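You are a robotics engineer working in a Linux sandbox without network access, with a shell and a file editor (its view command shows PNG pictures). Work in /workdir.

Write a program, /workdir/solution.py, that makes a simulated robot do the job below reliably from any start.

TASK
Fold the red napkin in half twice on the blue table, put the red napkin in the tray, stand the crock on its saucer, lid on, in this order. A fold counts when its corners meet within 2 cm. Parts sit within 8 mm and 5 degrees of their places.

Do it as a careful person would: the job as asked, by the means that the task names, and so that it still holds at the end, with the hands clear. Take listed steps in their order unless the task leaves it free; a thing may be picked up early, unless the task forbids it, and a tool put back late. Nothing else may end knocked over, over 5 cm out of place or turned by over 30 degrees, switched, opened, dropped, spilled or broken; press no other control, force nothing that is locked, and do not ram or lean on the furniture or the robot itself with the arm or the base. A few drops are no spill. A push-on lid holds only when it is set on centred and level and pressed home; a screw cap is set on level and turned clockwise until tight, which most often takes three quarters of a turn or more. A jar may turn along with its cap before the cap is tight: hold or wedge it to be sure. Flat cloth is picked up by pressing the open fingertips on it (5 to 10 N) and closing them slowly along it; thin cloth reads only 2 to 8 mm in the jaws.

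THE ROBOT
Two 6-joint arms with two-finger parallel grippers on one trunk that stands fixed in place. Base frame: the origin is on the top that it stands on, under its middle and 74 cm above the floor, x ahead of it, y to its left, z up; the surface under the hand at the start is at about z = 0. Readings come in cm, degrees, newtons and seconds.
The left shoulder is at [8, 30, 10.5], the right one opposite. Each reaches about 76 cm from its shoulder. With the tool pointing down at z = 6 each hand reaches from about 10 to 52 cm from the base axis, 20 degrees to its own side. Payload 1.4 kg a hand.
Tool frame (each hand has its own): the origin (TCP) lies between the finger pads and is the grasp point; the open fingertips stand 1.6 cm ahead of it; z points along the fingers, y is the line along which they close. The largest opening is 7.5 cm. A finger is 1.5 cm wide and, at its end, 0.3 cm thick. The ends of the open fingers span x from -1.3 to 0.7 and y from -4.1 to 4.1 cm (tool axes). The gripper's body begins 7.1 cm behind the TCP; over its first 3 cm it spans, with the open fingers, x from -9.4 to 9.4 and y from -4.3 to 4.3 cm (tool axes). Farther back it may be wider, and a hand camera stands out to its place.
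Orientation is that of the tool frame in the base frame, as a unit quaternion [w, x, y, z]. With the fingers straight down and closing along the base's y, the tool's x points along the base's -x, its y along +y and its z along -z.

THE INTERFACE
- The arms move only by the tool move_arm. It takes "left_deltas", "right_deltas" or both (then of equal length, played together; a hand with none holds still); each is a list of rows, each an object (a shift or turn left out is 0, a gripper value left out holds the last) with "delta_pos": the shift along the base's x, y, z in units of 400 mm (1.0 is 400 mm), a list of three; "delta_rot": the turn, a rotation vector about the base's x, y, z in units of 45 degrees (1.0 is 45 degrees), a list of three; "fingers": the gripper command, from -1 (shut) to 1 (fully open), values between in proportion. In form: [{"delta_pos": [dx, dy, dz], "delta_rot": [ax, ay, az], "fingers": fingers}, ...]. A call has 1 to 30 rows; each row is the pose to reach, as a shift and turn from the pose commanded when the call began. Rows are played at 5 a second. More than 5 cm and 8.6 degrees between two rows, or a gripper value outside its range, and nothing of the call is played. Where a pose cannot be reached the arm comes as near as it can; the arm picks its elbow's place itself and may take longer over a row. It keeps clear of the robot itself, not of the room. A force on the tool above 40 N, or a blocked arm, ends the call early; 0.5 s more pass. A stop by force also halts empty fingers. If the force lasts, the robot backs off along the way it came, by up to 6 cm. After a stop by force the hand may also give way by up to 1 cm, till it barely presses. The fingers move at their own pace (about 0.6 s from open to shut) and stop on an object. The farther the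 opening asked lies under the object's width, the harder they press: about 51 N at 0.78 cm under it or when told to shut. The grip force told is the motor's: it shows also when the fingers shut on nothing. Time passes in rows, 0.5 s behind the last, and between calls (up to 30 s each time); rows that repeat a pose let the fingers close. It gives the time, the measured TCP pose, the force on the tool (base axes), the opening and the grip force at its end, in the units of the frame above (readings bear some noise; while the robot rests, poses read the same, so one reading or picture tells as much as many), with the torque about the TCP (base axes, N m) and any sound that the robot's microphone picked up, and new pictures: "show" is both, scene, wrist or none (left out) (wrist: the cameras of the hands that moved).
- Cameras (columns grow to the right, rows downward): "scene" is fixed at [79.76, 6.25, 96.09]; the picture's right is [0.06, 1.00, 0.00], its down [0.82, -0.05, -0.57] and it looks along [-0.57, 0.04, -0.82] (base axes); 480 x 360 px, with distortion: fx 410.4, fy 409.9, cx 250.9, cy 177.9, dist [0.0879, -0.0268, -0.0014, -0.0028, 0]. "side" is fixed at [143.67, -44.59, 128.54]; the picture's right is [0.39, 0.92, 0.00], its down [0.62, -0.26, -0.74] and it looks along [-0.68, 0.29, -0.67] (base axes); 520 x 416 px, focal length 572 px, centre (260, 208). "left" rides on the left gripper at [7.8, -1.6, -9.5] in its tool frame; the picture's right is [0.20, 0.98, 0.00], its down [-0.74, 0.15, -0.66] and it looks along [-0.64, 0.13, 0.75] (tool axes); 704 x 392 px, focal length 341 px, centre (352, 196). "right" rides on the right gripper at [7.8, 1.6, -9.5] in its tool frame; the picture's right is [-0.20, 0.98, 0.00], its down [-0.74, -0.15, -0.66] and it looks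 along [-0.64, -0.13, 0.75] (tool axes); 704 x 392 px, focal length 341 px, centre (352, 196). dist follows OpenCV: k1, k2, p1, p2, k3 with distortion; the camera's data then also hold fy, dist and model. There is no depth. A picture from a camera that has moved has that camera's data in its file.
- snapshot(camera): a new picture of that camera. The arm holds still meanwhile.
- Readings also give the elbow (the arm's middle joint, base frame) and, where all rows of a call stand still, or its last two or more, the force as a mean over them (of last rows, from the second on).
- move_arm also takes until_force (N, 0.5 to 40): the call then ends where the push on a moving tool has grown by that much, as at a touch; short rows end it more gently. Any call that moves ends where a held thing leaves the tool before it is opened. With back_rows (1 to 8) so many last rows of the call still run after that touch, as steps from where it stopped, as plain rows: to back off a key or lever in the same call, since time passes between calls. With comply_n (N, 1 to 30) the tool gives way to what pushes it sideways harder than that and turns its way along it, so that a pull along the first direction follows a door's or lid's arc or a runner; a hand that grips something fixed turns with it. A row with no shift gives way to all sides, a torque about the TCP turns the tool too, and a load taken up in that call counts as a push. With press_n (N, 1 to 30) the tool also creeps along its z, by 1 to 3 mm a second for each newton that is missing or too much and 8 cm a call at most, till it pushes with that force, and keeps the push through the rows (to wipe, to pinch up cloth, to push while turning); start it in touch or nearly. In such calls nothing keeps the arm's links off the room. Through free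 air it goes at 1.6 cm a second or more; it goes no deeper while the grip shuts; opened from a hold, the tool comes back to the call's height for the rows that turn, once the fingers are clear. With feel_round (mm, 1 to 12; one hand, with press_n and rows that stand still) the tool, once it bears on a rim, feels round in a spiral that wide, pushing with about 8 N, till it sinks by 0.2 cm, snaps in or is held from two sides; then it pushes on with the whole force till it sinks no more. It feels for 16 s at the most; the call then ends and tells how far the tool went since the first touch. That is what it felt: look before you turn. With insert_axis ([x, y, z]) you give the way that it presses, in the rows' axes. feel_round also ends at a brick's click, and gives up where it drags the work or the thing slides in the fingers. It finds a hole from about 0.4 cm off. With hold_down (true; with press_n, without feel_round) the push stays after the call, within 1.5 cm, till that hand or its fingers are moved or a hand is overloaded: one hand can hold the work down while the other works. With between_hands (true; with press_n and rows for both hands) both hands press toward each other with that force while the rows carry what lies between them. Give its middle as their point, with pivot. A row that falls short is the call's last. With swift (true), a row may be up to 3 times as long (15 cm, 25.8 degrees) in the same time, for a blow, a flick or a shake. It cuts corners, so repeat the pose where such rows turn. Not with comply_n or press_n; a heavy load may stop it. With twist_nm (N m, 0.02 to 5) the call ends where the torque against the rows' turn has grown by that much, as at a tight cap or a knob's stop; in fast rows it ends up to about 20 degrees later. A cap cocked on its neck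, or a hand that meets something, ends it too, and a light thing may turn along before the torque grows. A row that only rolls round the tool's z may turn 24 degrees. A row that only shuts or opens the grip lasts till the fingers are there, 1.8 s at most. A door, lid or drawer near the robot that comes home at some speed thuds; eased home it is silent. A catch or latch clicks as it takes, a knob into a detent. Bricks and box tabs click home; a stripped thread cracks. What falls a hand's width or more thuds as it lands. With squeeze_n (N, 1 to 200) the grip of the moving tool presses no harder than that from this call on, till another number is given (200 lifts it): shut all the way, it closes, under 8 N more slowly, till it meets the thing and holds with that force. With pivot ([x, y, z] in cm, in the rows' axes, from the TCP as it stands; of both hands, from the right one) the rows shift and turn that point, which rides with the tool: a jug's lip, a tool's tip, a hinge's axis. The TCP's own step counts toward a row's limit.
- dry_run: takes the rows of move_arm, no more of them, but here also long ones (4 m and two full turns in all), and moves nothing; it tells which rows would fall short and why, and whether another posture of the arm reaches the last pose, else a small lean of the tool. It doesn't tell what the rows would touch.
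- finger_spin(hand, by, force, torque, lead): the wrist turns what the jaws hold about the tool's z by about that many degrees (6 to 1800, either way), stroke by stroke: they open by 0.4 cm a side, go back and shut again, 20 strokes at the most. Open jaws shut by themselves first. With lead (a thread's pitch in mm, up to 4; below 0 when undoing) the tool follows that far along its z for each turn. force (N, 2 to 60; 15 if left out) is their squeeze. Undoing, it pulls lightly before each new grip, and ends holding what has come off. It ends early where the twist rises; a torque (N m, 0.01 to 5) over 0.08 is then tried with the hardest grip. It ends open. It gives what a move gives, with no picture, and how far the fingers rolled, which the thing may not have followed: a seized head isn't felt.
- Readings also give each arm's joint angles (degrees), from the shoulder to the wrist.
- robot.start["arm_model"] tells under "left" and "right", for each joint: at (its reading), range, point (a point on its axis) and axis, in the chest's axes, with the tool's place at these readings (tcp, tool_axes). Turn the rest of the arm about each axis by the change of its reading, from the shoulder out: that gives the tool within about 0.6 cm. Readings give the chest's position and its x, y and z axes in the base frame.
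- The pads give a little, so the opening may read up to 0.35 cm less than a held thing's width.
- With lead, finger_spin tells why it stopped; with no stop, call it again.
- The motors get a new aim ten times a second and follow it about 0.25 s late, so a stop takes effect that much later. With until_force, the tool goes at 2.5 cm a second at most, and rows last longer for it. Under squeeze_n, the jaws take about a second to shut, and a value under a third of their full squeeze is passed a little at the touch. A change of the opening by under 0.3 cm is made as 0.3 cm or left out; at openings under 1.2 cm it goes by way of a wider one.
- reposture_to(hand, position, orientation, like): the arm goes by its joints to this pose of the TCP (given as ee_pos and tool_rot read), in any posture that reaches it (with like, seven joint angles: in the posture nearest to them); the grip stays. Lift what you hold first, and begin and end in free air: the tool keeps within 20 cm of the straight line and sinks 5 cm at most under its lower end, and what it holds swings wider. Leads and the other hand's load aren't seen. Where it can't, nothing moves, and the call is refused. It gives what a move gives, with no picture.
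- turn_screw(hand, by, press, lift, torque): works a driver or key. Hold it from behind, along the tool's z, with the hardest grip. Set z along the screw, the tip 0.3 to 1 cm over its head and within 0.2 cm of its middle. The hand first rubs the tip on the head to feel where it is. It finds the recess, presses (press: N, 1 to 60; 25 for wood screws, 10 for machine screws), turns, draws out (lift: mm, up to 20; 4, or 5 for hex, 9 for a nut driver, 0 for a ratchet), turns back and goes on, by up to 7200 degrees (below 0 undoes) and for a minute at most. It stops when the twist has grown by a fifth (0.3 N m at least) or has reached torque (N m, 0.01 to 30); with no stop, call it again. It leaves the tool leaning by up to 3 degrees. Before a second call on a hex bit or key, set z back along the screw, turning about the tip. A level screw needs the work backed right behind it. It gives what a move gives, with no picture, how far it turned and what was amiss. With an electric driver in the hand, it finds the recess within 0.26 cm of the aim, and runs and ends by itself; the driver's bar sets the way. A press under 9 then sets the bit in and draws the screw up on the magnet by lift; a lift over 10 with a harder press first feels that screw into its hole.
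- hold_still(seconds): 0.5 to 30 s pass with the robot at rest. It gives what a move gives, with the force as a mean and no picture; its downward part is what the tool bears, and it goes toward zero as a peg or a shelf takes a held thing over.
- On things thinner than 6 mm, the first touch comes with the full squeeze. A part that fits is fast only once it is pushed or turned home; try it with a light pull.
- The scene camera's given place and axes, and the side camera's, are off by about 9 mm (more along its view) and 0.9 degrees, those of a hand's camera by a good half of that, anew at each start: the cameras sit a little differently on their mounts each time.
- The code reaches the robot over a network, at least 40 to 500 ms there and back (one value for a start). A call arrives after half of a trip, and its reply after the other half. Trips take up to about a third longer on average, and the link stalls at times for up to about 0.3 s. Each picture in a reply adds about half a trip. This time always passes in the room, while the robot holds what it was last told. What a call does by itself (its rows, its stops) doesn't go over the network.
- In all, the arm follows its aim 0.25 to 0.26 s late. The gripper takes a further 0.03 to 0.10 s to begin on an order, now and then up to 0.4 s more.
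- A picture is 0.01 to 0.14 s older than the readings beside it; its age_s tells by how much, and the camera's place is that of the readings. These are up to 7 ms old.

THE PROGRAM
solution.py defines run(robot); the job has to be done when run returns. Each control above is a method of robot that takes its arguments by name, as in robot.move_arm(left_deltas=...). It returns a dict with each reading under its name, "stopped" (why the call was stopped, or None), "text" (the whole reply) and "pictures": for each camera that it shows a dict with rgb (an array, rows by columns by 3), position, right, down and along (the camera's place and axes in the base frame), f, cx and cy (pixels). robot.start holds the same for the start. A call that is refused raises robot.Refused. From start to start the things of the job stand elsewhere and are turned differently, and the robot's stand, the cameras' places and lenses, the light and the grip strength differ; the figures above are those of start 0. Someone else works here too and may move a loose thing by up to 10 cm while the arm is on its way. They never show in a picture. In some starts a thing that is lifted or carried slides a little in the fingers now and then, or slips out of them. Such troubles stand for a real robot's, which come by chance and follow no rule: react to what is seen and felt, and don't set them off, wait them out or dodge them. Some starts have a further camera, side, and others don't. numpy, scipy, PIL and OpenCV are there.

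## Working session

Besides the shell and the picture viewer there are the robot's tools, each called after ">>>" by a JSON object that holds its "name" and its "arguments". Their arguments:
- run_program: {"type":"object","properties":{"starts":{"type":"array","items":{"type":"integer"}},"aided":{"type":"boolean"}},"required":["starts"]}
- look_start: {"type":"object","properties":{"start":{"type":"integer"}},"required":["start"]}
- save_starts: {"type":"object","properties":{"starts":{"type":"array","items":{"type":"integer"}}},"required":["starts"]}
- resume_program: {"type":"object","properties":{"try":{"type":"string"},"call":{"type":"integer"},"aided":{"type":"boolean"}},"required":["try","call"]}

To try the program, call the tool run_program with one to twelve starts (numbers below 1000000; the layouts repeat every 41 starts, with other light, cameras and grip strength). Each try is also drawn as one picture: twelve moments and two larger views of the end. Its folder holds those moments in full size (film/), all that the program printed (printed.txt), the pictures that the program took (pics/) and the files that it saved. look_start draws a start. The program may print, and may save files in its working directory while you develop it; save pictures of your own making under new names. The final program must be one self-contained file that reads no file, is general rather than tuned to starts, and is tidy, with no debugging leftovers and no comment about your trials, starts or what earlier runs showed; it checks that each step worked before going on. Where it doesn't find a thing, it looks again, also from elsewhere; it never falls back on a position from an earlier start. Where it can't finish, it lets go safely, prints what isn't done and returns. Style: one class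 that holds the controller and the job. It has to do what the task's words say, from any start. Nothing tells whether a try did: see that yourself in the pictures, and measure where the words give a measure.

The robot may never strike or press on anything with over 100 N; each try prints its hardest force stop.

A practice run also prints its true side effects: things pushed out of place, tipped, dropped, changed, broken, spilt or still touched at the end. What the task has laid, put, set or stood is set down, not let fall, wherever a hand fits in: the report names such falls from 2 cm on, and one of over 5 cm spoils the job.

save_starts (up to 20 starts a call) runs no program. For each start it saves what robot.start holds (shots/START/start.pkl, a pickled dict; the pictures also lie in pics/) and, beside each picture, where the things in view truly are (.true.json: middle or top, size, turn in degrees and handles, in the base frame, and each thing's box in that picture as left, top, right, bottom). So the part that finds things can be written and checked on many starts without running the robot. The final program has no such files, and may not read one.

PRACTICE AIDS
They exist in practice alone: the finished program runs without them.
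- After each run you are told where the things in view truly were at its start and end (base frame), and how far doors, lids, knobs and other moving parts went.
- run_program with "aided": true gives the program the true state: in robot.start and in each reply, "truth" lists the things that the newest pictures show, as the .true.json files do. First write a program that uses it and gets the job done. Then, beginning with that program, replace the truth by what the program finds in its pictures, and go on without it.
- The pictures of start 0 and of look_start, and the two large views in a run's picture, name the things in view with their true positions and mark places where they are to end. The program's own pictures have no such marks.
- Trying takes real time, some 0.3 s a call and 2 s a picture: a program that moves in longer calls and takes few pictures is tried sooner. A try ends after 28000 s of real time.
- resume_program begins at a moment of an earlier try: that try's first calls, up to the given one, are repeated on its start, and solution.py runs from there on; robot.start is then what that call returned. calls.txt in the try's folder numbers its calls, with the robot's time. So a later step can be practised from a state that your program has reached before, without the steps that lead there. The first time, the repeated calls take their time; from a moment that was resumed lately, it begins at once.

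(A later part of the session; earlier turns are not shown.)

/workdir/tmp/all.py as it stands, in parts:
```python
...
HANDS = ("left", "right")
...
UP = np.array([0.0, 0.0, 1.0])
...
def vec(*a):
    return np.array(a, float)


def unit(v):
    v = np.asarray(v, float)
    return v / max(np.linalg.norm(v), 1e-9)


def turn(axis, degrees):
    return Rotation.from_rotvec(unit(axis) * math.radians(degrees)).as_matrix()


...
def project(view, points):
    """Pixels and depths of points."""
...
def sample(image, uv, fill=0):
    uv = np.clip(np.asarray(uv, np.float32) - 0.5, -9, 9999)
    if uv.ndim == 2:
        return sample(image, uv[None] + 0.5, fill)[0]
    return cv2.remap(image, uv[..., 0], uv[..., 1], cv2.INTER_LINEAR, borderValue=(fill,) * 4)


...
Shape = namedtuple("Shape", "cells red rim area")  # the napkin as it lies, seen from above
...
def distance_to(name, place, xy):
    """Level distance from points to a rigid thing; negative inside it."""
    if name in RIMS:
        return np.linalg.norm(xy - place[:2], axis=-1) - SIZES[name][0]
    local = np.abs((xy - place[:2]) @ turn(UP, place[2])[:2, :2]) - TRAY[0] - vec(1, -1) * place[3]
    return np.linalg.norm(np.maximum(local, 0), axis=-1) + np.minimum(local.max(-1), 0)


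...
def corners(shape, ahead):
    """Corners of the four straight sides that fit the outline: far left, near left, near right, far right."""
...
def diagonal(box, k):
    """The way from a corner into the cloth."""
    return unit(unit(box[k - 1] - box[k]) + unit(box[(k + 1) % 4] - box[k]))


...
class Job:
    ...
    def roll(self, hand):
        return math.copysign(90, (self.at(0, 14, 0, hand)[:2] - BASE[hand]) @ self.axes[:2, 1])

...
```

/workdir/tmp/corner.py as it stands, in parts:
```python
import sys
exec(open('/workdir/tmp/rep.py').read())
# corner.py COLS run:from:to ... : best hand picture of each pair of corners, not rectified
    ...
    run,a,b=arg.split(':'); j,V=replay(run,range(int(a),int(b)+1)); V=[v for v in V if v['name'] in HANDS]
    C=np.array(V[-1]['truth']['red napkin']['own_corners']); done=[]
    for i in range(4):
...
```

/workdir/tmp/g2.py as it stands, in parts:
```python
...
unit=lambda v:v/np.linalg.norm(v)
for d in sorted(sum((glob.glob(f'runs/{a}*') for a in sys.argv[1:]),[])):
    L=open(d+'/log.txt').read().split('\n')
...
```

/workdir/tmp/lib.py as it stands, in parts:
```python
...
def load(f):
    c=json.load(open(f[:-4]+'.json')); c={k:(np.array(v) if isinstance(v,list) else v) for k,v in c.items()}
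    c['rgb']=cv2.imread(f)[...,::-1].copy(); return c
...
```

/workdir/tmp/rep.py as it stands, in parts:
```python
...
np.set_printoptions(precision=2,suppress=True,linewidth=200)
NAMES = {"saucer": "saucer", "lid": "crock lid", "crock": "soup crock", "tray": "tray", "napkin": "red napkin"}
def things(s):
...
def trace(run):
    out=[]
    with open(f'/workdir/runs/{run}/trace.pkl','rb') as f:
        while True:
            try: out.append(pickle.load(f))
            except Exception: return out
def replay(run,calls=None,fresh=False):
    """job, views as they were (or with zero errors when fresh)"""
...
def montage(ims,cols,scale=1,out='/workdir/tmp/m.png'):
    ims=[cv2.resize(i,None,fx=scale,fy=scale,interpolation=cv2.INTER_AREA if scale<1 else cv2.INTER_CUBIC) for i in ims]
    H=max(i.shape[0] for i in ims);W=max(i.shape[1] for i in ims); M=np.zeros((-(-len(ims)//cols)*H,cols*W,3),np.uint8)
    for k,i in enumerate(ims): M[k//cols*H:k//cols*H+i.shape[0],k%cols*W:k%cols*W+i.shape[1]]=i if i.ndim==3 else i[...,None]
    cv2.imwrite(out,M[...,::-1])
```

View /workdir/tmp/m.png

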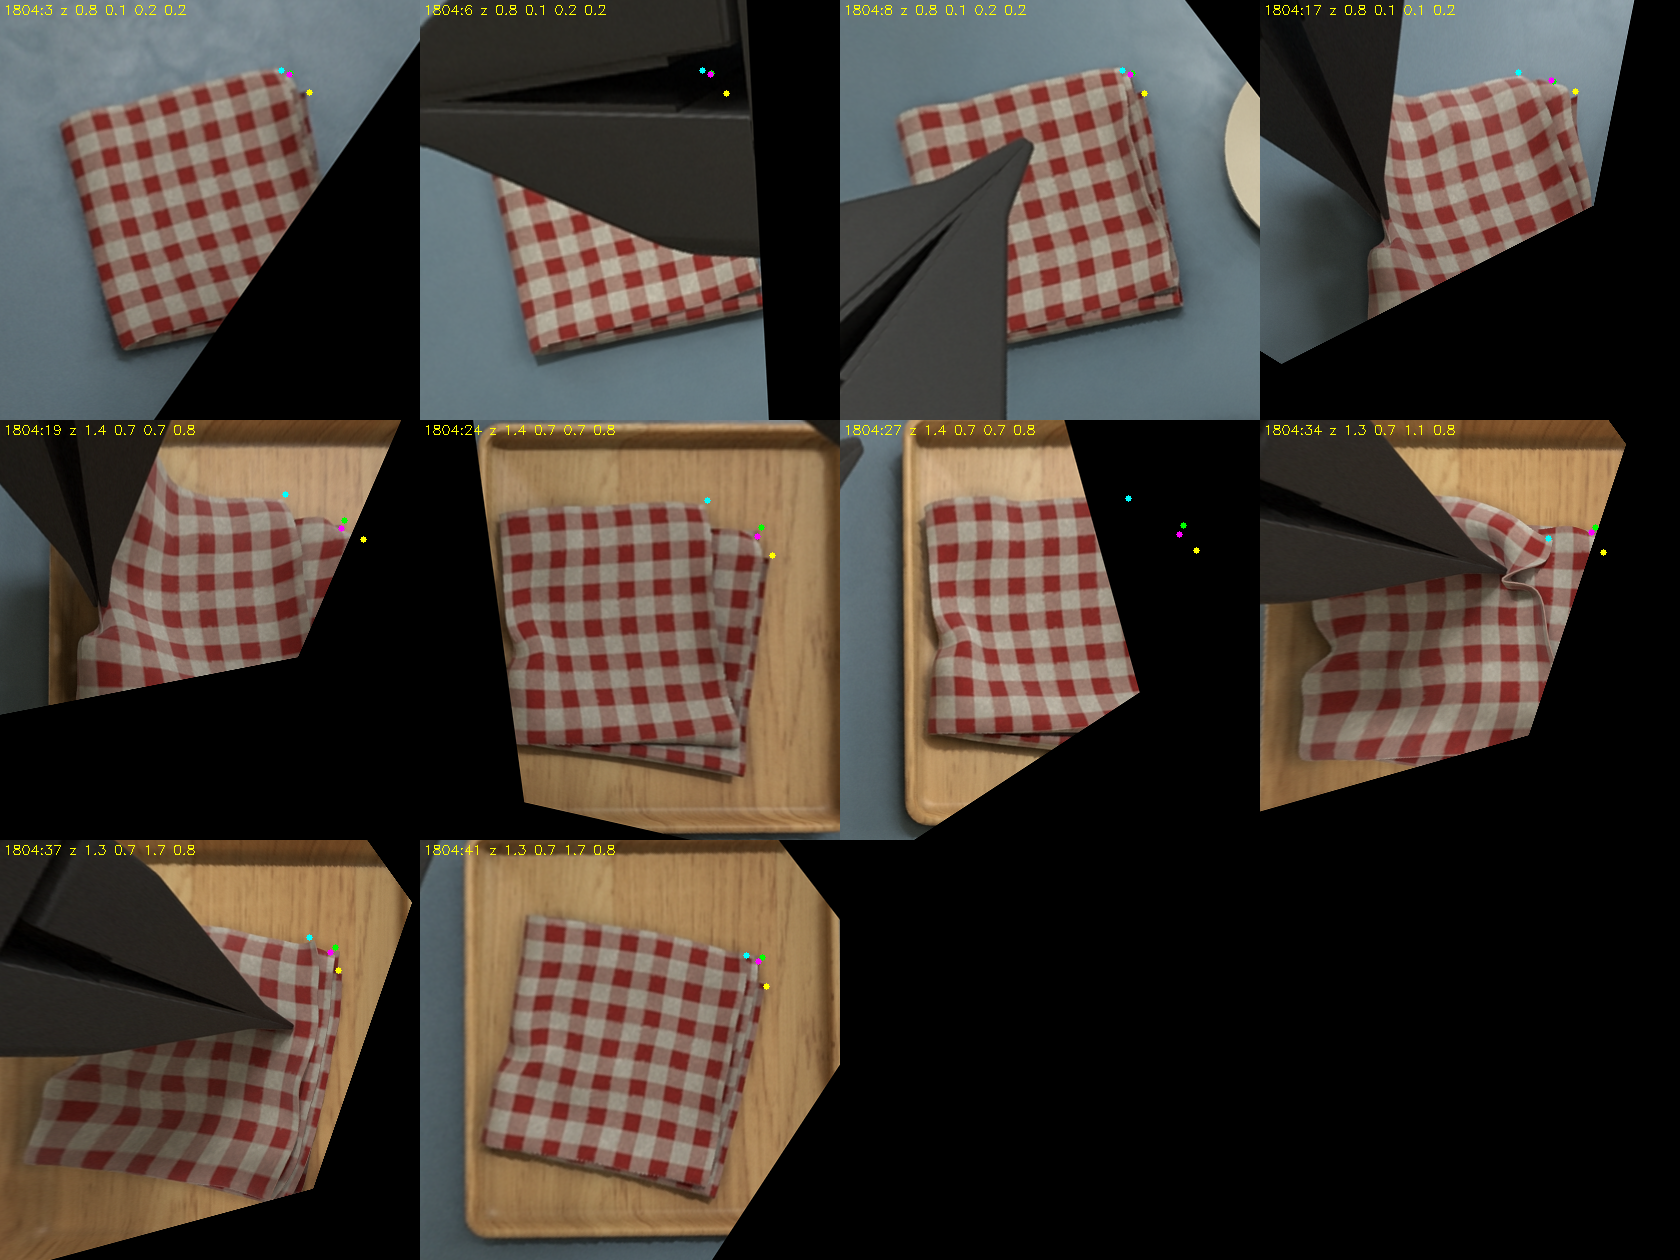

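```bash
cd /workdir; cat > tmp/ds.py <<'EOF'
# dataset of folded states: views + truth
import sys
exec(open('/workdir/tmp/rep.py').read())
out=[]
for d in sorted(sum((glob.glob(f'runs/{a}*') for a in sys.argv[1:]),[])):
    run=d[5:]
    try: tr=trace(run)
    except Exception: continue
    flat=half=None; group=[]; states=[]; pairs=ids=None; zone=None
    for t in tr:
        if t[0]=='zone': zone=t[2]
        if t[0]=='view':
            group.append(t)
        if t[0]=='shape' and t[3]:
            c=np.array(t[3]['own_corners']); D=np.linalg.norm(c[:,None]-c[None],axis=2)
            calls=[g[1] for g in group if g[2] in HANDS and 'red napkin' in g[7] and np.abs(np.array(g[7]['red napkin']['own_corners'])-c).max()<0.25 and g[1]>t[1]-14]
            group=[]
            side=[D[k,(k+1)%4] for k in range(4)]
            if min(side)>26: flat=c; half=ids=None; continue
            ps=min(([(0, 1), (3, 2)], [(1, 2), (0, 3)]), key=lambda ps: sum(D[a,b] for a, b in ps))
            if flat is not None and D.max()>26 and max(D[p] for p in ps)<7:
                if half is None:
                    mv=lambda a:np.linalg.norm(c[a]-flat[a])
                    pairs=[(a,b) if mv(a)>mv(b) else (b,a) for a,b in ps]
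                half=c; ids=None
                states.append(dict(kind=1,call=t[1],calls=calls,C=c,pairs=list(pairs),shape=t[2],centre=t[3]['centre']))
            elif D.max()<9 and (half is not None or run[:3]>='027'):
                if ids is None:
                    if half is None: ids=[1,0,3,2]
                    else:
                        pairs.sort(key=lambda p:np.linalg.norm(c[p[1]]-half[p[1]])); (B,A),(C,Dd)=pairs; ids=[A,B,C,Dd]
                states.append(dict(kind=2,call=t[1],calls=calls,C=c,ids=ids,shape=t[2],centre=t[3]['centre']))
    if not states: continue
    j,V=replay(run,set(sum((s['calls'] for s in states),[]))|set(range(30)))
    for s in states:
        s['run']=run; s['views']=[]
        for v in V:
            if v['call'] in s['calls'] and v['name'] in HANDS:
                s['views'].append({k:v[k] for k in ('name','rgb','f','fy','cx','cy','dist','at','axes','free','call')}|{'base':(v['colours']-v['tints'])[0,0]})
                s['tray']=v['places']['tray']
        if s['views']: out.append(s)
    print(run,[(s['kind'],len(s['views'])) for s in states],flush=True)
pickle.dump(out,open('tmp/ds.pkl','wb'))
print(len(out))
EOF
timeout 550 python3 tmp/ds.py 017 018 023 025 026 030 031 032 033 034 035 2>&1 | tail -60; ls -la tmp/ds.pkl
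```

```text
017_start492 [(1, 4), (1, 3), (2, 4), (2, 2), (2, 1)]
017_start577 [(1, 3), (1, 3), (2, 2), (2, 2), (2, 1)]
017_start624 [(1, 4), (1, 4), (1, 4)]
017_start657 [(1, 4), (1, 4), (2, 1), (2, 1), (2, 3), (2, 4), (2, 1), (2, 2)]
017_start708 [(1, 4), (1, 4), (2, 3), (2, 1), (2, 2)]
017_start801 [(1, 4), (1, 4), (1, 2), (1, 2), (1, 1), (1, 1)]
017_start827 [(1, 4), (1, 4)]
017_start888 [(1, 4), (1, 4), (1, 3), (1, 4), (1, 4), (2, 3), (2, 2), (2, 2)]
017_start931 [(1, 3), (1, 3), (2, 3), (2, 2)]
017_start979 [(1, 3), (1, 3), (1, 2)]
018_start206 [(1, 4), (1, 4), (1, 4), (2, 2), (2, 2), (2, 3), (2, 2), (2, 4), (2, 2)]
018_start345 [(1, 3), (1, 3), (1, 3), (2, 1), (2, 2), (2, 2), (2, 2), (2, 3), (2, 1)]
018_start372 [(1, 3), (1, 4), (1, 3), (2, 2), (2, 2)]
018_start439 [(1, 4), (1, 3), (1, 3), (1, 4), (1, 4), (1, 4), (2, 1), (2, 2), (1, 3)]
018_start494 [(1, 4), (1, 2), (1, 4), (2, 1), (2, 1), (2, 2), (2, 2)]
018_start540 [(1, 4), (1, 3), (1, 4), (2, 2), (2, 2), (2, 1), (2, 1), (2, 3)]
023_start1038 [(1, 3), (1, 4), (1, 4), (1, 4)]
023_start1129 [(1, 3), (1, 4), (1, 4), (1, 4)]
023_start1218 [(1, 4), (1, 4), (1, 3), (1, 3)]
023_start1263 [(1, 4), (1, 4), (1, 4), (1, 4)]
023_start864 [(1, 3), (1, 4), (1, 3), (1, 4)]
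023_start952 [(1, 3), (1, 3), (1, 3), (1, 2)]
025_start1357 [(1, 3), (1, 3), (1, 4), (1, 4)]
025_start1402 [(1, 4), (1, 2), (1, 4), (1, 4)]
025_start1446 [(1, 4), (1, 4), (2, 1), (2, 1)]
025_start1491 [(1, 3), (1, 2), (1, 4), (1, 3)]
025_start1534 [(1, 4), (1, 3), (1, 3), (1, 3)]
025_start1579 [(1, 4), (1, 3), (2, 1), (2, 1), (2, 2)]
025_start1622 [(1, 3), (2, 2), (2, 4), (2, 2)]
025_start1667 [(1, 3), (1, 2), (1, 2), (1, 2)]
025_start1797 [(1, 4), (2, 2), (2, 1)]
026_start1804 [(1, 4), (1, 4), (2, 2), (2, 1), (2, 1), (2, 3), (2, 1), (1, 1)]
026_start1806 [(1, 4), (1, 3), (2, 2), (2, 2), (2, 2), (2, 2), (2, 3), (2, 3), (2, 3), (2, 3)]
026_start1807 [(1, 2), (1, 4), (2, 3), (2, 2), (2, 2), (2, 1)]
026_start1809 [(1, 4), (1, 4), (2, 1), (2, 2), (2, 1)]
026_start1813 [(1, 3), (1, 3), (1, 2), (1, 3), (2, 2), (2, 2), (2, 2), (2, 1)]
026_start1815 [(1, 3), (1, 2), (1, 4), (1, 3), (2, 2), (2, 2), (2, 1), (2, 1)]
026_start1817 [(1, 4), (1, 4), (1, 4), (2, 2), (2, 2), (2, 2), (2, 3)]
026_start1819 [(1, 4), (1, 2), (2, 2), (2, 3), (2, 1)]
026_start1826 [(1, 4), (1, 4), (2, 3), (2, 3), (2, 2), (2, 3)]ls: cannot access 'tmp/ds.pkl': No such file or directory
```

```bash
cd /workdir; mkdir -p tmp/ds; python3 - <<'EOF'
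s=open('tmp/ds.py').read()
s=s.replace("    run=d[5:]\n","    run=d[5:]; out=[]\n    if os.path.exists(f'tmp/ds/{run}.pkl'): continue\n")
s=s.replace("    print(run,[(s['kind'],len(s['views'])) for s in states],flush=True)\npickle.dump(out,open('tmp/ds.pkl','wb'))\nprint(len(out))","    pickle.dump(out,open(f'tmp/ds/{run}.pkl','wb'))")
s=s.replace("|set(range(30))","|set(range(12))")
open('tmp/ds.py','w').write(s)
EOF
(OMP_NUM_THREADS=1 python3 tmp/ds.py 026 030 031 032 033 034 035 023 > tmp/ds1.txt 2>&1 &) ; OMP_NUM_THREADS=1 timeout 560 python3 tmp/ds.py 025 017 018 2>&1 | tail; ls tmp/ds | wc -l
```

```text
47
```

```bash
cd /workdir; cat > tmp/dsl.py <<'EOF'
import sys
exec(open('/workdir/tmp/rep.py').read())
def states(pat='*'):
    for f in sorted(glob.glob(f'/workdir/tmp/ds/{pat}.pkl')):
        for s in pickle.load(open(f,'rb')):
            sh=s['shape']; s['shape']=Shape(*sh) if len(sh)==4 else Shape(sh[0],None,sh[1],sh[2])
            s['intray']=distance_to('tray',s['tray'],np.array(s['centre'][:2]))<0
            s['z']=0.3*s['kind']+0.2+0.6*s['intray']
            yield s
def cases(pat='*'):
    """state, top corner, lower corners, box with that corner first"""
    for s in states(pat):
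        box=corners(s['shape'],vec(1,0,0)); C=s['C']
        for top,low in ([(p[0],[p[1]]) for p in s['pairs']] if s['kind']==1 else [(s['ids'][3],s['ids'][:3])]):
            k=np.linalg.norm(box-C[low+[top],:2].mean(0),axis=1).argmin()
            yield s,C[top],C[low],np.roll(box,-k,0)
def rect(s,box,step=0.1,lo=-3,hi=11):
    """best view of the corner, rectified in the corner's frame"""
    d=diagonal(box,0); axes=np.array([turn(UP,-45)[:2,:2]@d,turn(UP,45)[:2,:2]@d]); n=int((hi-lo)/step)
    xy=box[0]+(lo+step*np.indices((n,n)).transpose(1,2,0))@axes; P=np.dstack([xy,np.full((n,n),s['z'])]); best=(-1,)
    for v in s['views']:
        uv,dep=project(v,P); sight=v['at']-P; far=np.linalg.norm(sight,axis=2)
        seen=(sample(v['free'],uv)>0)&(dep>3); q=(np.minimum(v['f']/far,12)*(sight[...,2]/far)**2*seen).mean()*seen[20:-30,20:-30].mean()**4
        if q>best[0]: best=(q,v,uv,seen)
    return best,axes
EOF
cat > tmp/dv.py <<'EOF'
exec(open('/workdir/tmp/dsl.py').read())
ims=[];n=0
for s,top,low,box in cases(sys.argv[1]):
    if s['kind']!=int(sys.argv[2]): continue
    (q,v,uv,seen),axes=rect(s,box,0.06); im=sample(v['rgb'],uv)*seen[...,None].astype(np.uint8)
    for c,col in [(c,(0,255,0)) for c in low]+[(top,(0,255,255))]:
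        p=v['at']+(c-v['at'])*(v['at'][2]-s['z'])/(v['at'][2]-c[2]); ij=(axes@(p[:2]-box[0])+3)/0.06
        cv2.circle(im,(int(ij[1]),int(ij[0])),3,col,-1)
    cv2.putText(im,f"{s['run'][1:3]}_{s['run'][9:]}:{s['call']} q{q:.0f} z{top[2]-.6*s['intray']:.1f}",(3,12),0,.42,(255,255,0)); ims.append(im)
montage(ims[:56],8); print(len(ims))
EOF
rm -f tmp/m.png; timeout 300 python3 tmp/dv.py '026*' 2; ls tmp/ds | wc -l
```

```text
44
47
```

View /workdir/tmp/m.png

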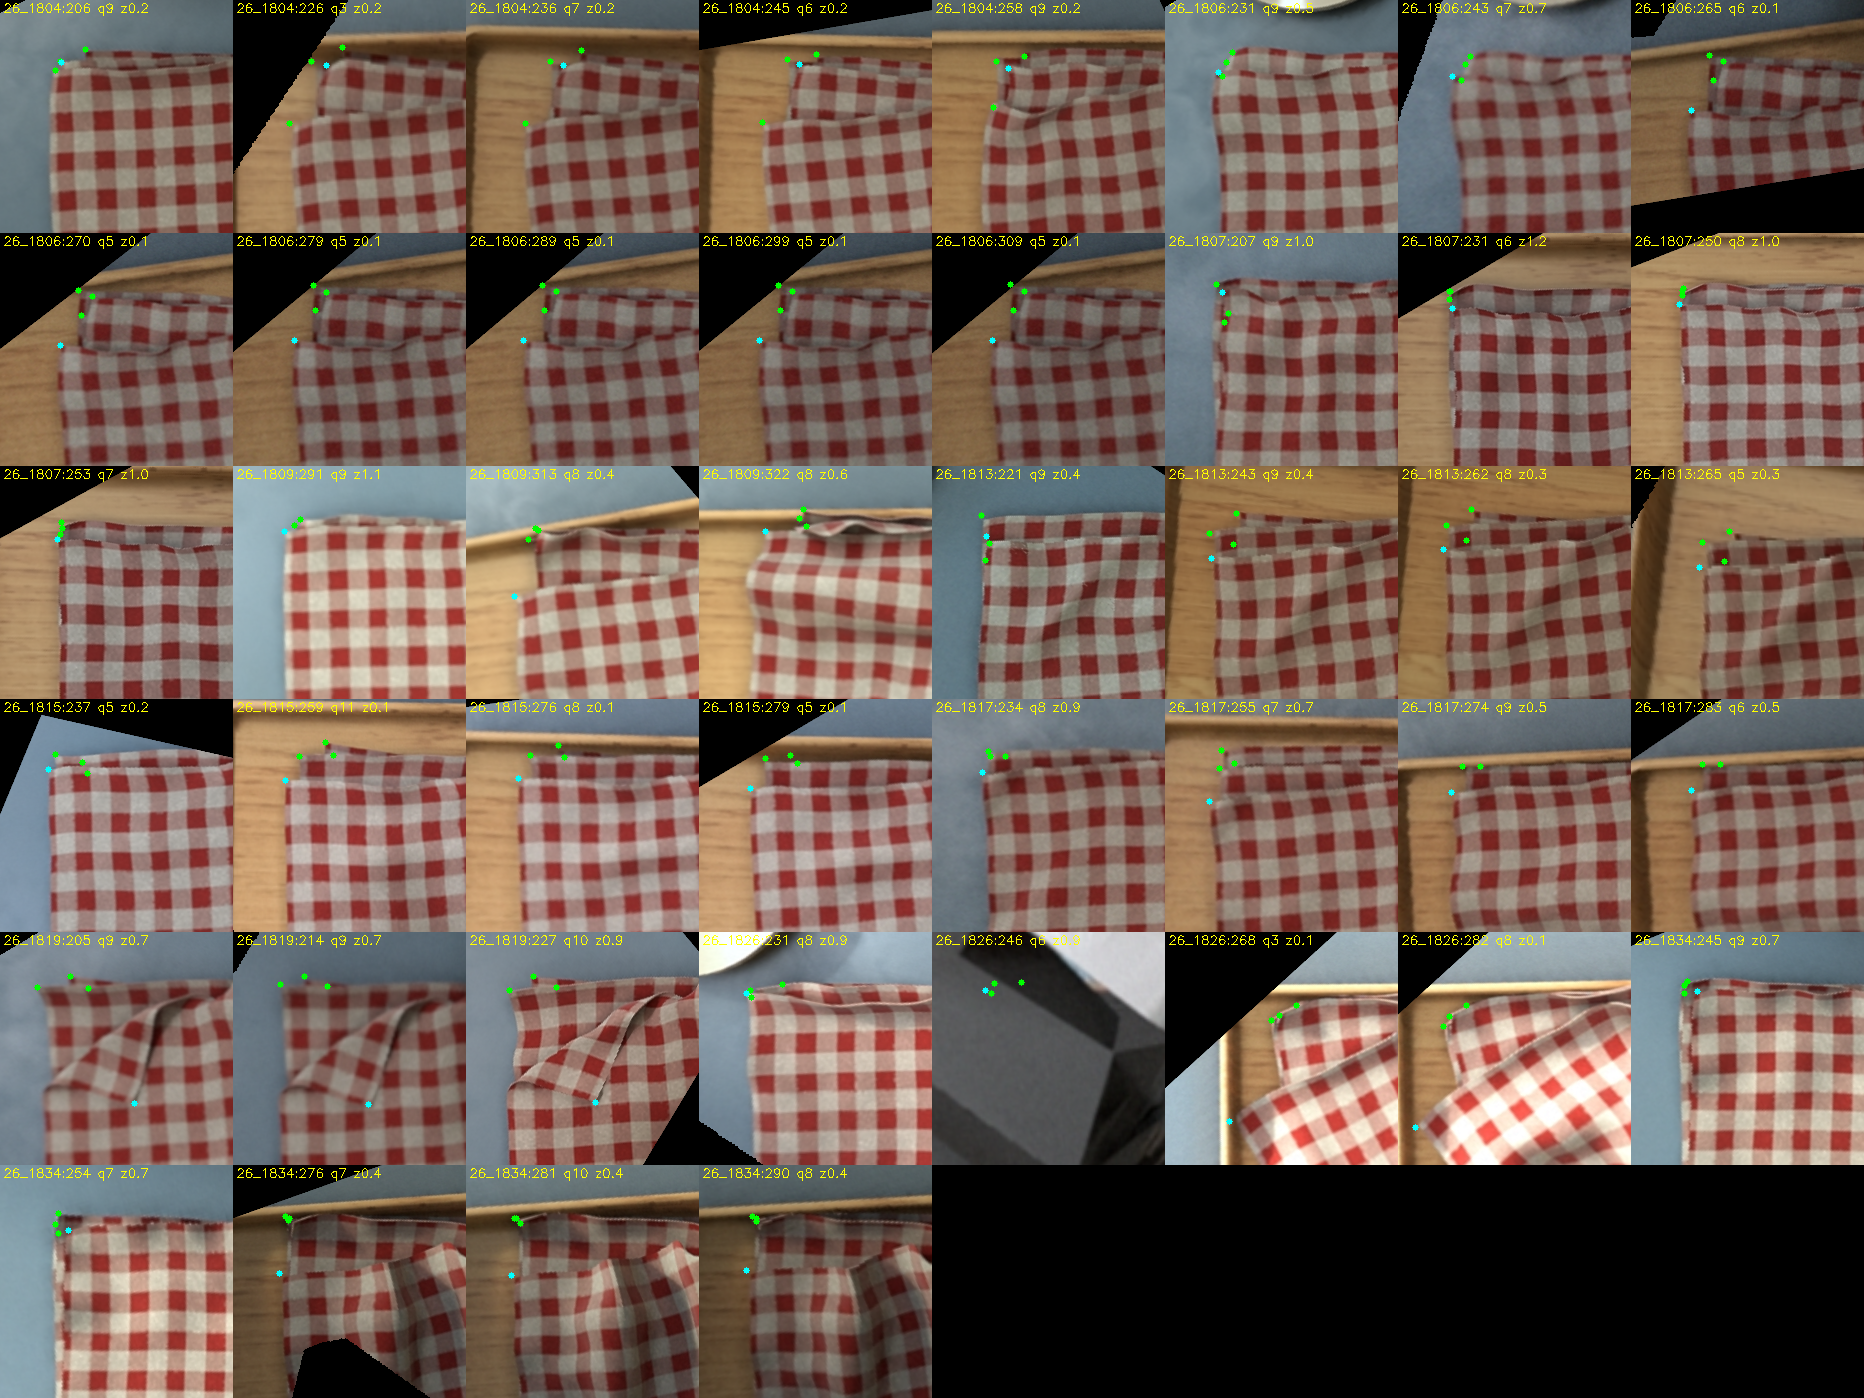

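```bash
cd /workdir; sed -i 's/def rect(s,box,step=0.1,lo=-3,hi=11)/def rect(s,box,step=0.1,lo=-3,hi=11)/' tmp/dsl.py; rm -f tmp/m.png; timeout 300 python3 tmp/dv.py '026*' 1
```

```text
52
```

View /workdir/tmp/m.png

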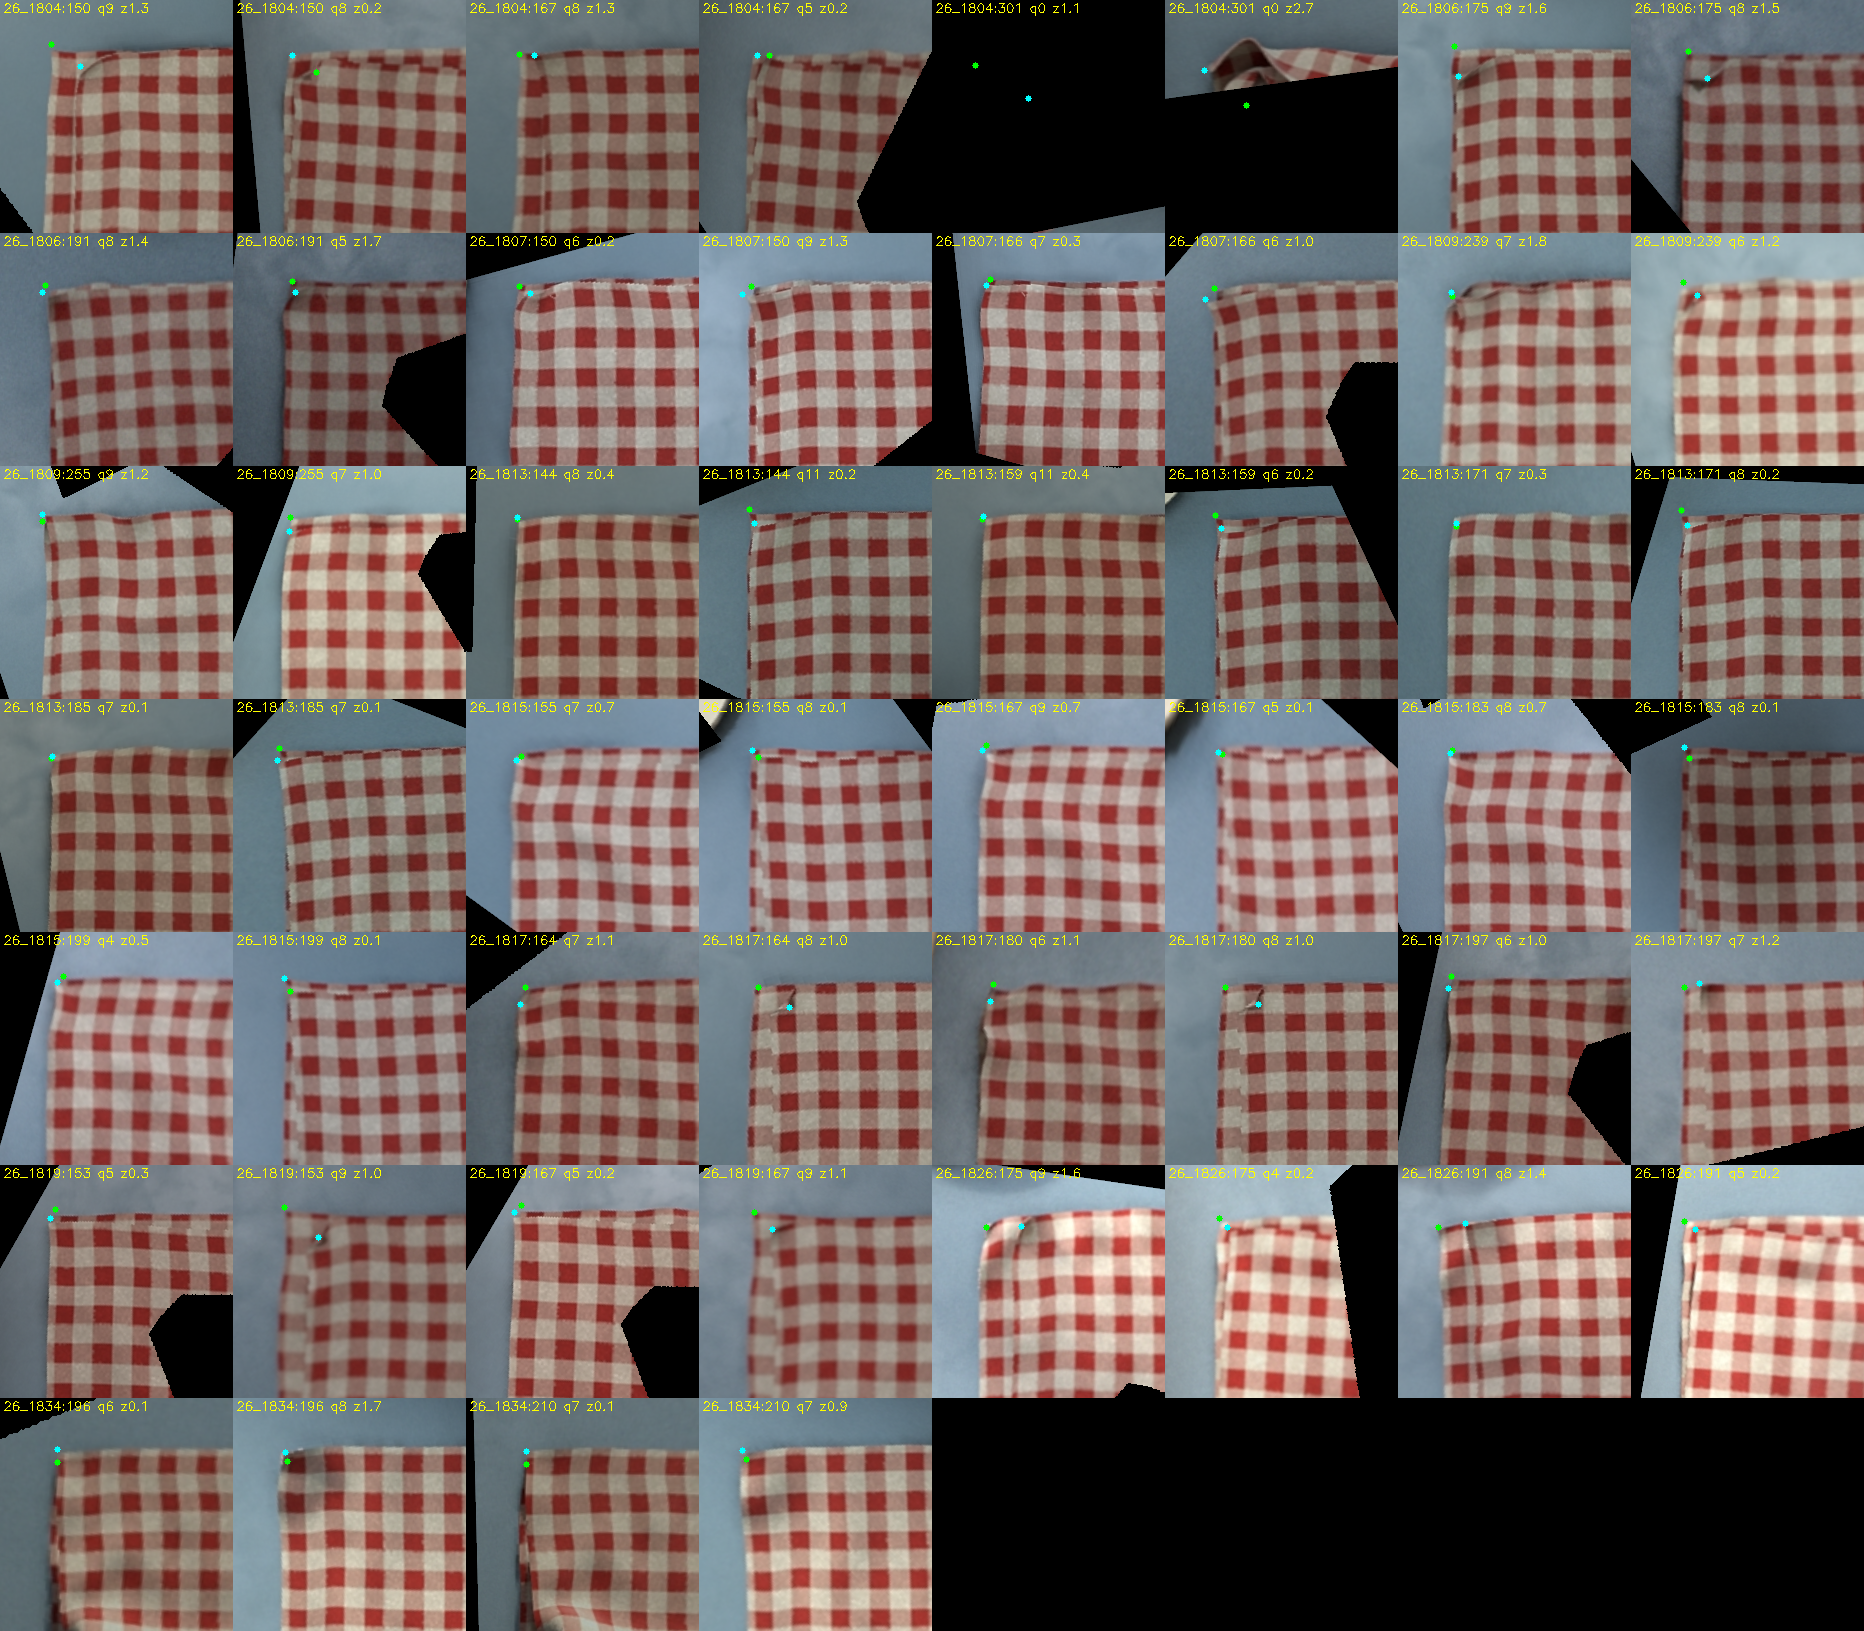

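```bash
cd /workdir; cat > tmp/g4.py <<'EOF'
exec(open('/workdir/tmp/rep.py').read())
np.set_printoptions(precision=1,suppress=True,linewidth=200,floatmode='fixed',sign=' ')
for d in sorted(glob.glob(f'runs/{sys.argv[1]}*')):
    E=[t for t in trace(d[5:]) if t[0]=='ev']; print(d[5:])
    ids=None
    for n,(_,call,tag,kw) in enumerate(E):
        c=kw['C']
        if tag=='flat': flat=c; half=None; ids=None; pairs=None
        if tag=='guess':
            D=np.linalg.norm(c[:,None]-c[None],axis=2)
            ps=min(([(0, 1), (3, 2)], [(1, 2), (0, 3)]), key=lambda ps: sum(D[a,b] for a, b in ps))
            far=square=E[[k for k in range(n) if E[k][2]=='flat'][-1]][3]['box']; way=unit(far[0]+far[3]-far[1]-far[2])
            pairs=[(a,b) if flat[a,:2]@way<flat[b,:2]@way else (b,a) for a,b in ps]
        if tag=='check' and kw['length']>20: half=c; hn=n
        if tag=='held' and len(kw['tips'])==1 and half is not None and ids is None:
            pairs.sort(key=lambda p:np.linalg.norm(c[p[1]]-half[p[1]])); (B,A),(C,Dd)=pairs; ids=[A,B,C,Dd]
            u=unit((half[A]-half[Dd])[:2]); v=np.array([-u[1],u[0]]); v*=np.sign(v@way); F=np.array([u,v])
            print('  half   B',F@(half[B]-half[A])[:2],f'z{half[B,2]}','C-D',np.array([-u,v])@(half[C]-half[Dd])[:2],f'z{half[C,2]}')
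            p=E[n-1][3]; 
            if 'w' in p: print('  pinched C-D',np.array([-u,v])@(p['C'][C]-p['C'][Dd])[:2],p['w'],'B',F@(p['C'][B]-p['C'][A])[:2])
        if ids is not None and tag in('held','released','stroked','fold2') :
            print(f'  {tag:8}','A',F@(c[A]-half[A])[:2],*[f"{nm} {F@(c[i]-c[A])[:2]} z{c[i,2]}" for nm,i in zip('BCD',ids[1:])],*(['tip',F@(list(kw['tips'].values())[0][:2]-half[A,:2])] if tag=='held' else []))
            if tag=='fold2': ids=None; half=None
EOF
timeout 200 python3 tmp/g4.py 026
```

```text
026_start1804
  half   B [-0.0 -1.6] z1.3 C-D [-0.7 -0.7] z1.1
  pinched C-D [-1.3  1.2] {'left': 0.31} B [-0.0 -1.7]
  held     A [ 0.1 -0.0] B [ 0.4 -1.7] z1.2 C [-6.4 -2.7] z6.2 D [-7.7 -3.0] z5.1 tip [-3.5 -7.6]
  released A [ 0.1 -0.0] B [ 0.6 -1.6] z0.8 C [-0.1 -0.2] z0.2 D [-0.8  0.1] z0.4
  stroked  A [ 2.6 -0.0] B [ 0.6 -1.7] z0.8 C [-0.1 -0.2] z0.2 D [-0.8  0.1] z0.4
  stroked  A [ 1.8 -0.4] B [ 0.7 -1.8] z0.8 C [-0.1 -0.1] z0.2 D [-0.5  0.3] z0.2
  fold2    A [ 1.8 -0.4] B [ 0.7 -1.8] z0.8 C [-0.1 -0.1] z0.2 D [-0.5  0.3] z0.2
026_start1806
  half   B [-1.3 -0.2] z1.4 C-D [ 0.0 -1.1] z1.7
  pinched C-D [-2.7 -0.7] {'left': 0.21} B [-1.3 -0.2]
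  held     A [-0.1 -0.2] B [-1.3 -0.2] z1.4 C [-5.3 -3.8] z6.2 D [-8.7 -3.7] z5.1 tip [-3.8 -7.6]
  released A [-0.1 -0.2] B [-1.0  0.0] z0.8 C [ 0.5 -0.4] z0.1 D [-1.1  0.0] z0.9
  stroked  A [ 2.9 -0.2] B [-1.0  0.0] z0.7 C [ 0.5 -0.3] z0.1 D [-1.2  0.2] z0.8
  stroked  A [ 2.3 -0.4] B [-0.9  0.0] z0.5 C [ 0.6 -0.4] z0.1 D [-0.7  0.3] z0.5
  fold2    A [ 2.3 -0.4] B [-0.9  0.0] z0.5 C [ 0.6 -0.4] z0.1 D [-0.7  0.3] z0.5
026_start1807
  half   B [-0.6  0.4] z1.0 C-D [ 0.3 -0.4] z0.3
  pinched C-D [ 1.2  0.6] {'left': 0.22} B [-0.6  0.4]
  held     A [-0.3 -0.1] B [-0.4  0.4] z1.0 C [-4.6 -2.0] z5.0 D [-4.2 -2.9] z4.9 tip [-3.4 -7.4]
  released A [-0.2  0.1] B [-0.5  0.2] z0.5 C [ 1.4  0.2] z1.7 D [-0.3 -1.4] z1.9
  stroked  A [ 0.8  0.1] B [-0.6  0.2] z0.3 C [ 1.3  0.5] z1.2 D [-0.1 -0.2] z0.9
  stroked  A [-0.1 -0.4] B [-0.6  0.2] z0.2 C [ 1.6  0.4] z0.9 D [ 1.1  0.0] z1.0
  fold2    A [-0.1 -0.4] B [-0.6  0.2] z0.2 C [ 1.6  0.4] z0.9 D [ 1.1  0.0] z1.0
026_start1809
  half   B [ 0.4 -0.0] z1.2 C-D [ 0.0 -0.9] z1.0
  pinched C-D [-0.6 -0.4] {'left': 0.36} B [ 0.5 -0.0]
  held     A [-0.2 -0.2] B [ 0.6 -0.0] z1.3 C [-5.8 -3.4] z5.9 D [-6.4 -1.8] z4.7 tip [-3.1 -7.8]
  released A [ 0.0  0.0] B [ 0.4 -0.2] z1.0 C [ 0.3 -0.3] z1.4 D [-0.7  0.4] z2.0
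  stroked  A [-0.2  0.4] B [ 0.4 -0.2] z0.8 C [ 0.4 -0.3] z0.9 D [-0.6  0.5] z1.5
  stroked  A [-0.5  1.3] B [ 0.4 -0.3] z0.4 C [ 0.4 -0.3] z0.5 D [-0.5  0.5] z1.1
  fold2    A [-0.5  1.3] B [ 0.4 -0.3] z0.4 C [ 0.4 -0.3] z0.5 D [-0.5  0.5] z1.1
026_start1813
  half   B [-0.7  0.1] z0.1 C-D [-0.1  0.1] z0.1
  pinched C-D [ 1.0  1.1] {'right': 0.28} B [-1.2  0.1]
  held     A [-1.7 -0.8] B [-1.0  0.2] z0.1 C [-2.4  0.5] z3.1 D [-2.4 -3.2] z4.2 tip [-4.2 -7.5]
  released A [-1.7 -0.8] B [-1.0  0.3] z0.2 C [ 1.6  0.5] z0.8 D [-0.0 -1.5] z0.9
  stroked  A [-1.7 -0.9] B [-1.1  0.3] z0.2 C [ 1.7  0.4] z0.4 D [ 0.3 -0.3] z0.6
  stroked  A [-2.0 -1.4] B [-1.0  0.3] z0.2 C [ 1.7  0.4] z0.4 D [ 0.4  0.1] z0.4
  fold2    A [-2.0 -1.4] B [-1.0  0.3] z0.2 C [ 1.7  0.4] z0.4 D [ 0.4  0.1] z0.4
026_start1815
  half   B [-0.8 -0.4] z0.5 C-D [ 0.3 -0.3] z0.5
  pinched C-D [ 0.0  0.9] {'left': 0.32} B [-0.9 -0.3]
  held     A [ 0.2 -0.3] B [-0.8 -0.3] z0.5 C [-7.4 -3.8] z5.4 D [-8.0 -5.2] z4.1 tip [-4.3 -7.2]
  released A [ 0.2 -0.3] B [-0.8 -0.3] z0.5 C [-0.6  1.3] z2.0 D [-1.1  1.0] z1.5
  stroked  A [ 3.0 -0.2] B [-0.8 -0.3] z0.5 C [-0.6  1.4] z1.9 D [-1.1  1.1] z1.4
  stroked  A [ 2.6 -0.6] B [-0.7 -0.4] z0.2 C [ 0.2  1.6] z0.4 D [-0.6  2.0] z0.2
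  fold2    A [ 2.6 -0.6] B [-0.7 -0.4] z0.2 C [ 0.2  1.6] z0.4 D [-0.6  2.0] z0.2
026_start1817
  half   B [-0.4 -1.5] z1.2 C-D [ 0.2 -0.8] z1.0
  pinched C-D [-0.4  1.4] {'left': 0.4} B [-0.4 -1.5]
  held     A [ 0.2 -0.4] B [-0.5 -1.5] z1.2 C [-6.0 -1.8] z6.4 D [-7.5 -2.5] z4.4 tip [-3.5 -7.4]
  released A [ 0.2 -0.4] B [-0.3 -1.3] z1.0 C [ 0.2 -0.2] z0.9 D [-1.8 -0.5] z2.2
  stroked  A [-0.0 -0.4] B [-0.3 -1.3] z0.9 C [ 0.2 -0.2] z0.8 D [-1.5 -0.1] z1.4
  stroked  A [-0.2 -0.1] B [-0.1 -1.1] z0.5 C [ 0.2 -0.1] z0.5 D [-1.1  0.1] z0.9
  fold2    A [-0.2 -0.1] B [-0.1 -1.1] z0.5 C [ 0.2 -0.1] z0.5 D [-1.1  0.1] z0.9
026_start1819
  half   B [-1.1 -1.5] z1.1 C-D [ 0.4 -0.4] z0.2
  pinched C-D [-0.6  0.5] {'left': 0.37} B [-1.1 -1.6]
  held     A [ 0.1 -0.0] B [-1.0 -1.7] z1.1 C [-6.9 -1.8] z5.8 D [-8.8 -3.3] z5.1 tip [-4.0 -7.3]
  released A [ 0.1 -0.0] B [-0.9 -1.6] z1.0 C [-1.7  1.0] z2.1 D [-8.9 -2.9] z1.0
  stroked  A [ 2.5 -0.3] B [-0.8 -1.5] z0.9 C [-1.1  1.2] z1.9 D [-7.3 -4.4] z0.8
  stroked  A [ 2.6 -0.8] B [-0.8 -1.5] z0.9 C [-0.9  1.3] z1.6 D [-7.6 -4.3] z0.7
026_start1825
026_start1826
  half   B [ 0.2 -1.9] z1.4 C-D [-0.6 -0.5] z0.2
  pinched C-D [-0.4 -0.1] {'left': 0.3} B [ 0.2 -1.9]
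  held     A [ 0.2 -0.2] B [ 0.7 -1.8] z1.3 C [-6.3 -2.6] z5.4 D [-6.5 -2.0] z5.5 tip [-3.2 -7.8]
  released A [ 0.3 -0.2] B [ 0.8 -1.7] z0.8 C [ 0.5 -0.3] z1.4 D [ 0.1  0.3] z1.0
  stroked  A [ 2.8 -0.4] B [ 0.8 -1.7] z0.7 C [ 0.5 -0.3] z1.3 D [ 0.1  0.2] z1.0
  stroked  A [ 2.5 -0.8] B [ 0.7 -1.9] z0.6 C [ 0.5 -0.4] z1.2 D [ 0.3  0.1] z0.9
  fold2    A [ 2.5 -0.9] B [ 0.7 -1.8] z0.6 C [ 0.5 -0.3] z1.2 D [ 0.3  0.2] z0.9
026_start1831
026_start1834
  half   B [ 0.6  0.2] z0.9 C-D [-0.0  0.8] z0.1
  pinched C-D [-0.0  0.8] {'right': 0.63} B [ 0.5  0.2]
  held     A [-0.3 -0.2] B [ 0.6  0.2] z0.8 C [-4.1 -0.5] z2.6 D [-3.7 -1.0] z2.8 tip [-3.1 -7.5]
  released A [-0.2 -0.2] B [ 0.5  0.1] z0.9 C [ 0.6 -0.4] z1.8 D [-0.0 -0.8] z1.0
  stroked  A [-0.6 -0.4] B [ 0.4  0.1] z0.7 C [ 0.7 -0.4] z1.5 D [-0.0 -0.8] z0.7
  stroked  A [-0.9 -0.8] B [ 0.5 -0.0] z0.6 C [ 0.8 -0.3] z1.3 D [ 0.1 -0.8] z0.7
  fold2    A [-0.9 -0.8] B [ 0.5 -0.0] z0.6 C [ 0.8 -0.3] z1.3 D [ 0.1 -0.8] z0.7
```

```bash
cd /workdir; cat > tmp/g5.py <<'EOF'
exec(open('/workdir/tmp/rep.py').read())
np.set_printoptions(precision=2,suppress=True,linewidth=200,floatmode='fixed',sign=' ')
ims=[]
for d in sorted(glob.glob(f'runs/{sys.argv[1]}*')):
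    T=trace(d[5:])
    for n,t in enumerate(T):
        if t[0]=='ev' and t[2]=='flat':
            kw=t[3]; c=kw['C']; box=kw['box']; ids=[int(np.linalg.norm(c[:,:2]-b,axis=1).argmin()) for b in box]
            m=np.zeros((4,2))
            for k,i in enumerate(ids):
                for e,o in enumerate((k^1,3-k)):
                    m[i,int(ids[o]==(i+1)%4)]=kw['marks'][k][e]
            print(d[9:],ids,*m,np.linalg.norm(c-np.roll(c,1,0),axis=1), c[:,2])
            sh=[s for s in T[:n] if s[0]=='shape'][-1][2]; S=Shape(*sh)
            a,b=unit(c[1,:2]-c[0,:2]),unit(c[3,:2]-c[0,:2]); uv=((S.cells-c[0,:2])@np.array([a,b]).T+1)*4
            from scipy.interpolate import griddata
            g=griddata(uv,S.red,tuple(np.indices((272,272))/2),fill_value=-.3); ims.append(np.uint8(np.clip(g+.3,0,2)*127))
montage(ims[:10],5,1.3)
EOF
rm -f tmp/m.png; timeout 200 python3 tmp/g5.py 026
```

```text
start1804 [2, 3, 0, 1] [-0.54 -0.42] [-0.37  0.81] [ 0.81  0.94] [ 0.93 -0.45] [ 30.53  31.14  30.92  30.93] [ 0.10  0.10  0.20  0.70]
start1806 [0, 3, 2, 1] [-0.28 -0.57] [-0.04  0.80] [ 0.83  0.48] [ 0.88 -0.18] [ 31.31  30.70  30.67  30.05] [ 0.60  0.10  0.10  0.10]
start1807 [0, 1, 2, 3] [-0.28 -0.24] [-0.28  0.72] [ 0.69  0.84] [ 0.77 -0.41] [ 30.50  30.11  30.02  30.90] [ 0.20  0.90  0.50  0.60]
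start1809 [2, 3, 0, 1] [-0.50 -0.20] [-0.44  0.91] [ 0.83  0.88] [ 0.97 -0.44] [ 30.51  30.15  29.83  30.41] [ 0.80  1.50  0.10  0.20]
start1813 [1, 2, 3, 0] [-0.38 -0.34] [-0.16 -1.16] [ 0.97  0.74] [ 0.27 -0.35] [ 29.42  31.12  30.75  29.63] [ 0.10  0.80  0.50  1.50]
start1815 [1, 2, 3, 0] [-0.46 -0.42] [-0.22  0.91] [ 0.96  0.95] [ 1.02 -0.36] [ 30.14  30.51  30.90  30.65] [ 0.10  0.70  0.80  1.70]
start1817 [1, 2, 3, 0] [-0.17 -0.32] [-0.21  0.89] [ 0.93  0.92] [ 0.92 -0.30] [ 31.13  30.52  31.34  30.50] [ 0.10  0.90  0.10  0.30]
start1819 [1, 2, 3, 0] [-0.42 -0.33] [-0.24  0.91] [ 0.87  0.93] [ 0.98 -0.22] [ 30.45  30.82  30.96  29.99] [ 0.10  0.70  1.30  0.20]
start1825 [2, 3, 0, 1] [-0.47 -0.09] [-0.35  0.94] [ 0.99 -0.80] [-0.36 -0.70] [ 29.23  31.11  29.13  28.72] [ 0.10  0.60  0.10  0.70]
start1826 [2, 3, 0, 1] [-0.48 -0.26] [-0.47  0.82] [ 0.93  0.71] [ 0.77 -0.09] [ 30.72  30.72  30.42  31.02] [ 0.10  1.00  0.10  1.20]
start1831 [0, 1, 2, 3] [-0.33 -0.27] [-0.17  0.97] [ 0.57  0.96] [ 0.87 -0.24] [ 30.64  30.63  30.09  30.25] [ 0.10  1.40  1.00  1.20]
start1834 [0, 1, 2, 3] [-0.29 -0.27] [-0.11  0.88] [ 0.87  0.98] [ 0.95 -0.17] [ 30.21  30.52  30.72  31.01] [ 0.10  1.10  0.10  0.70]
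```

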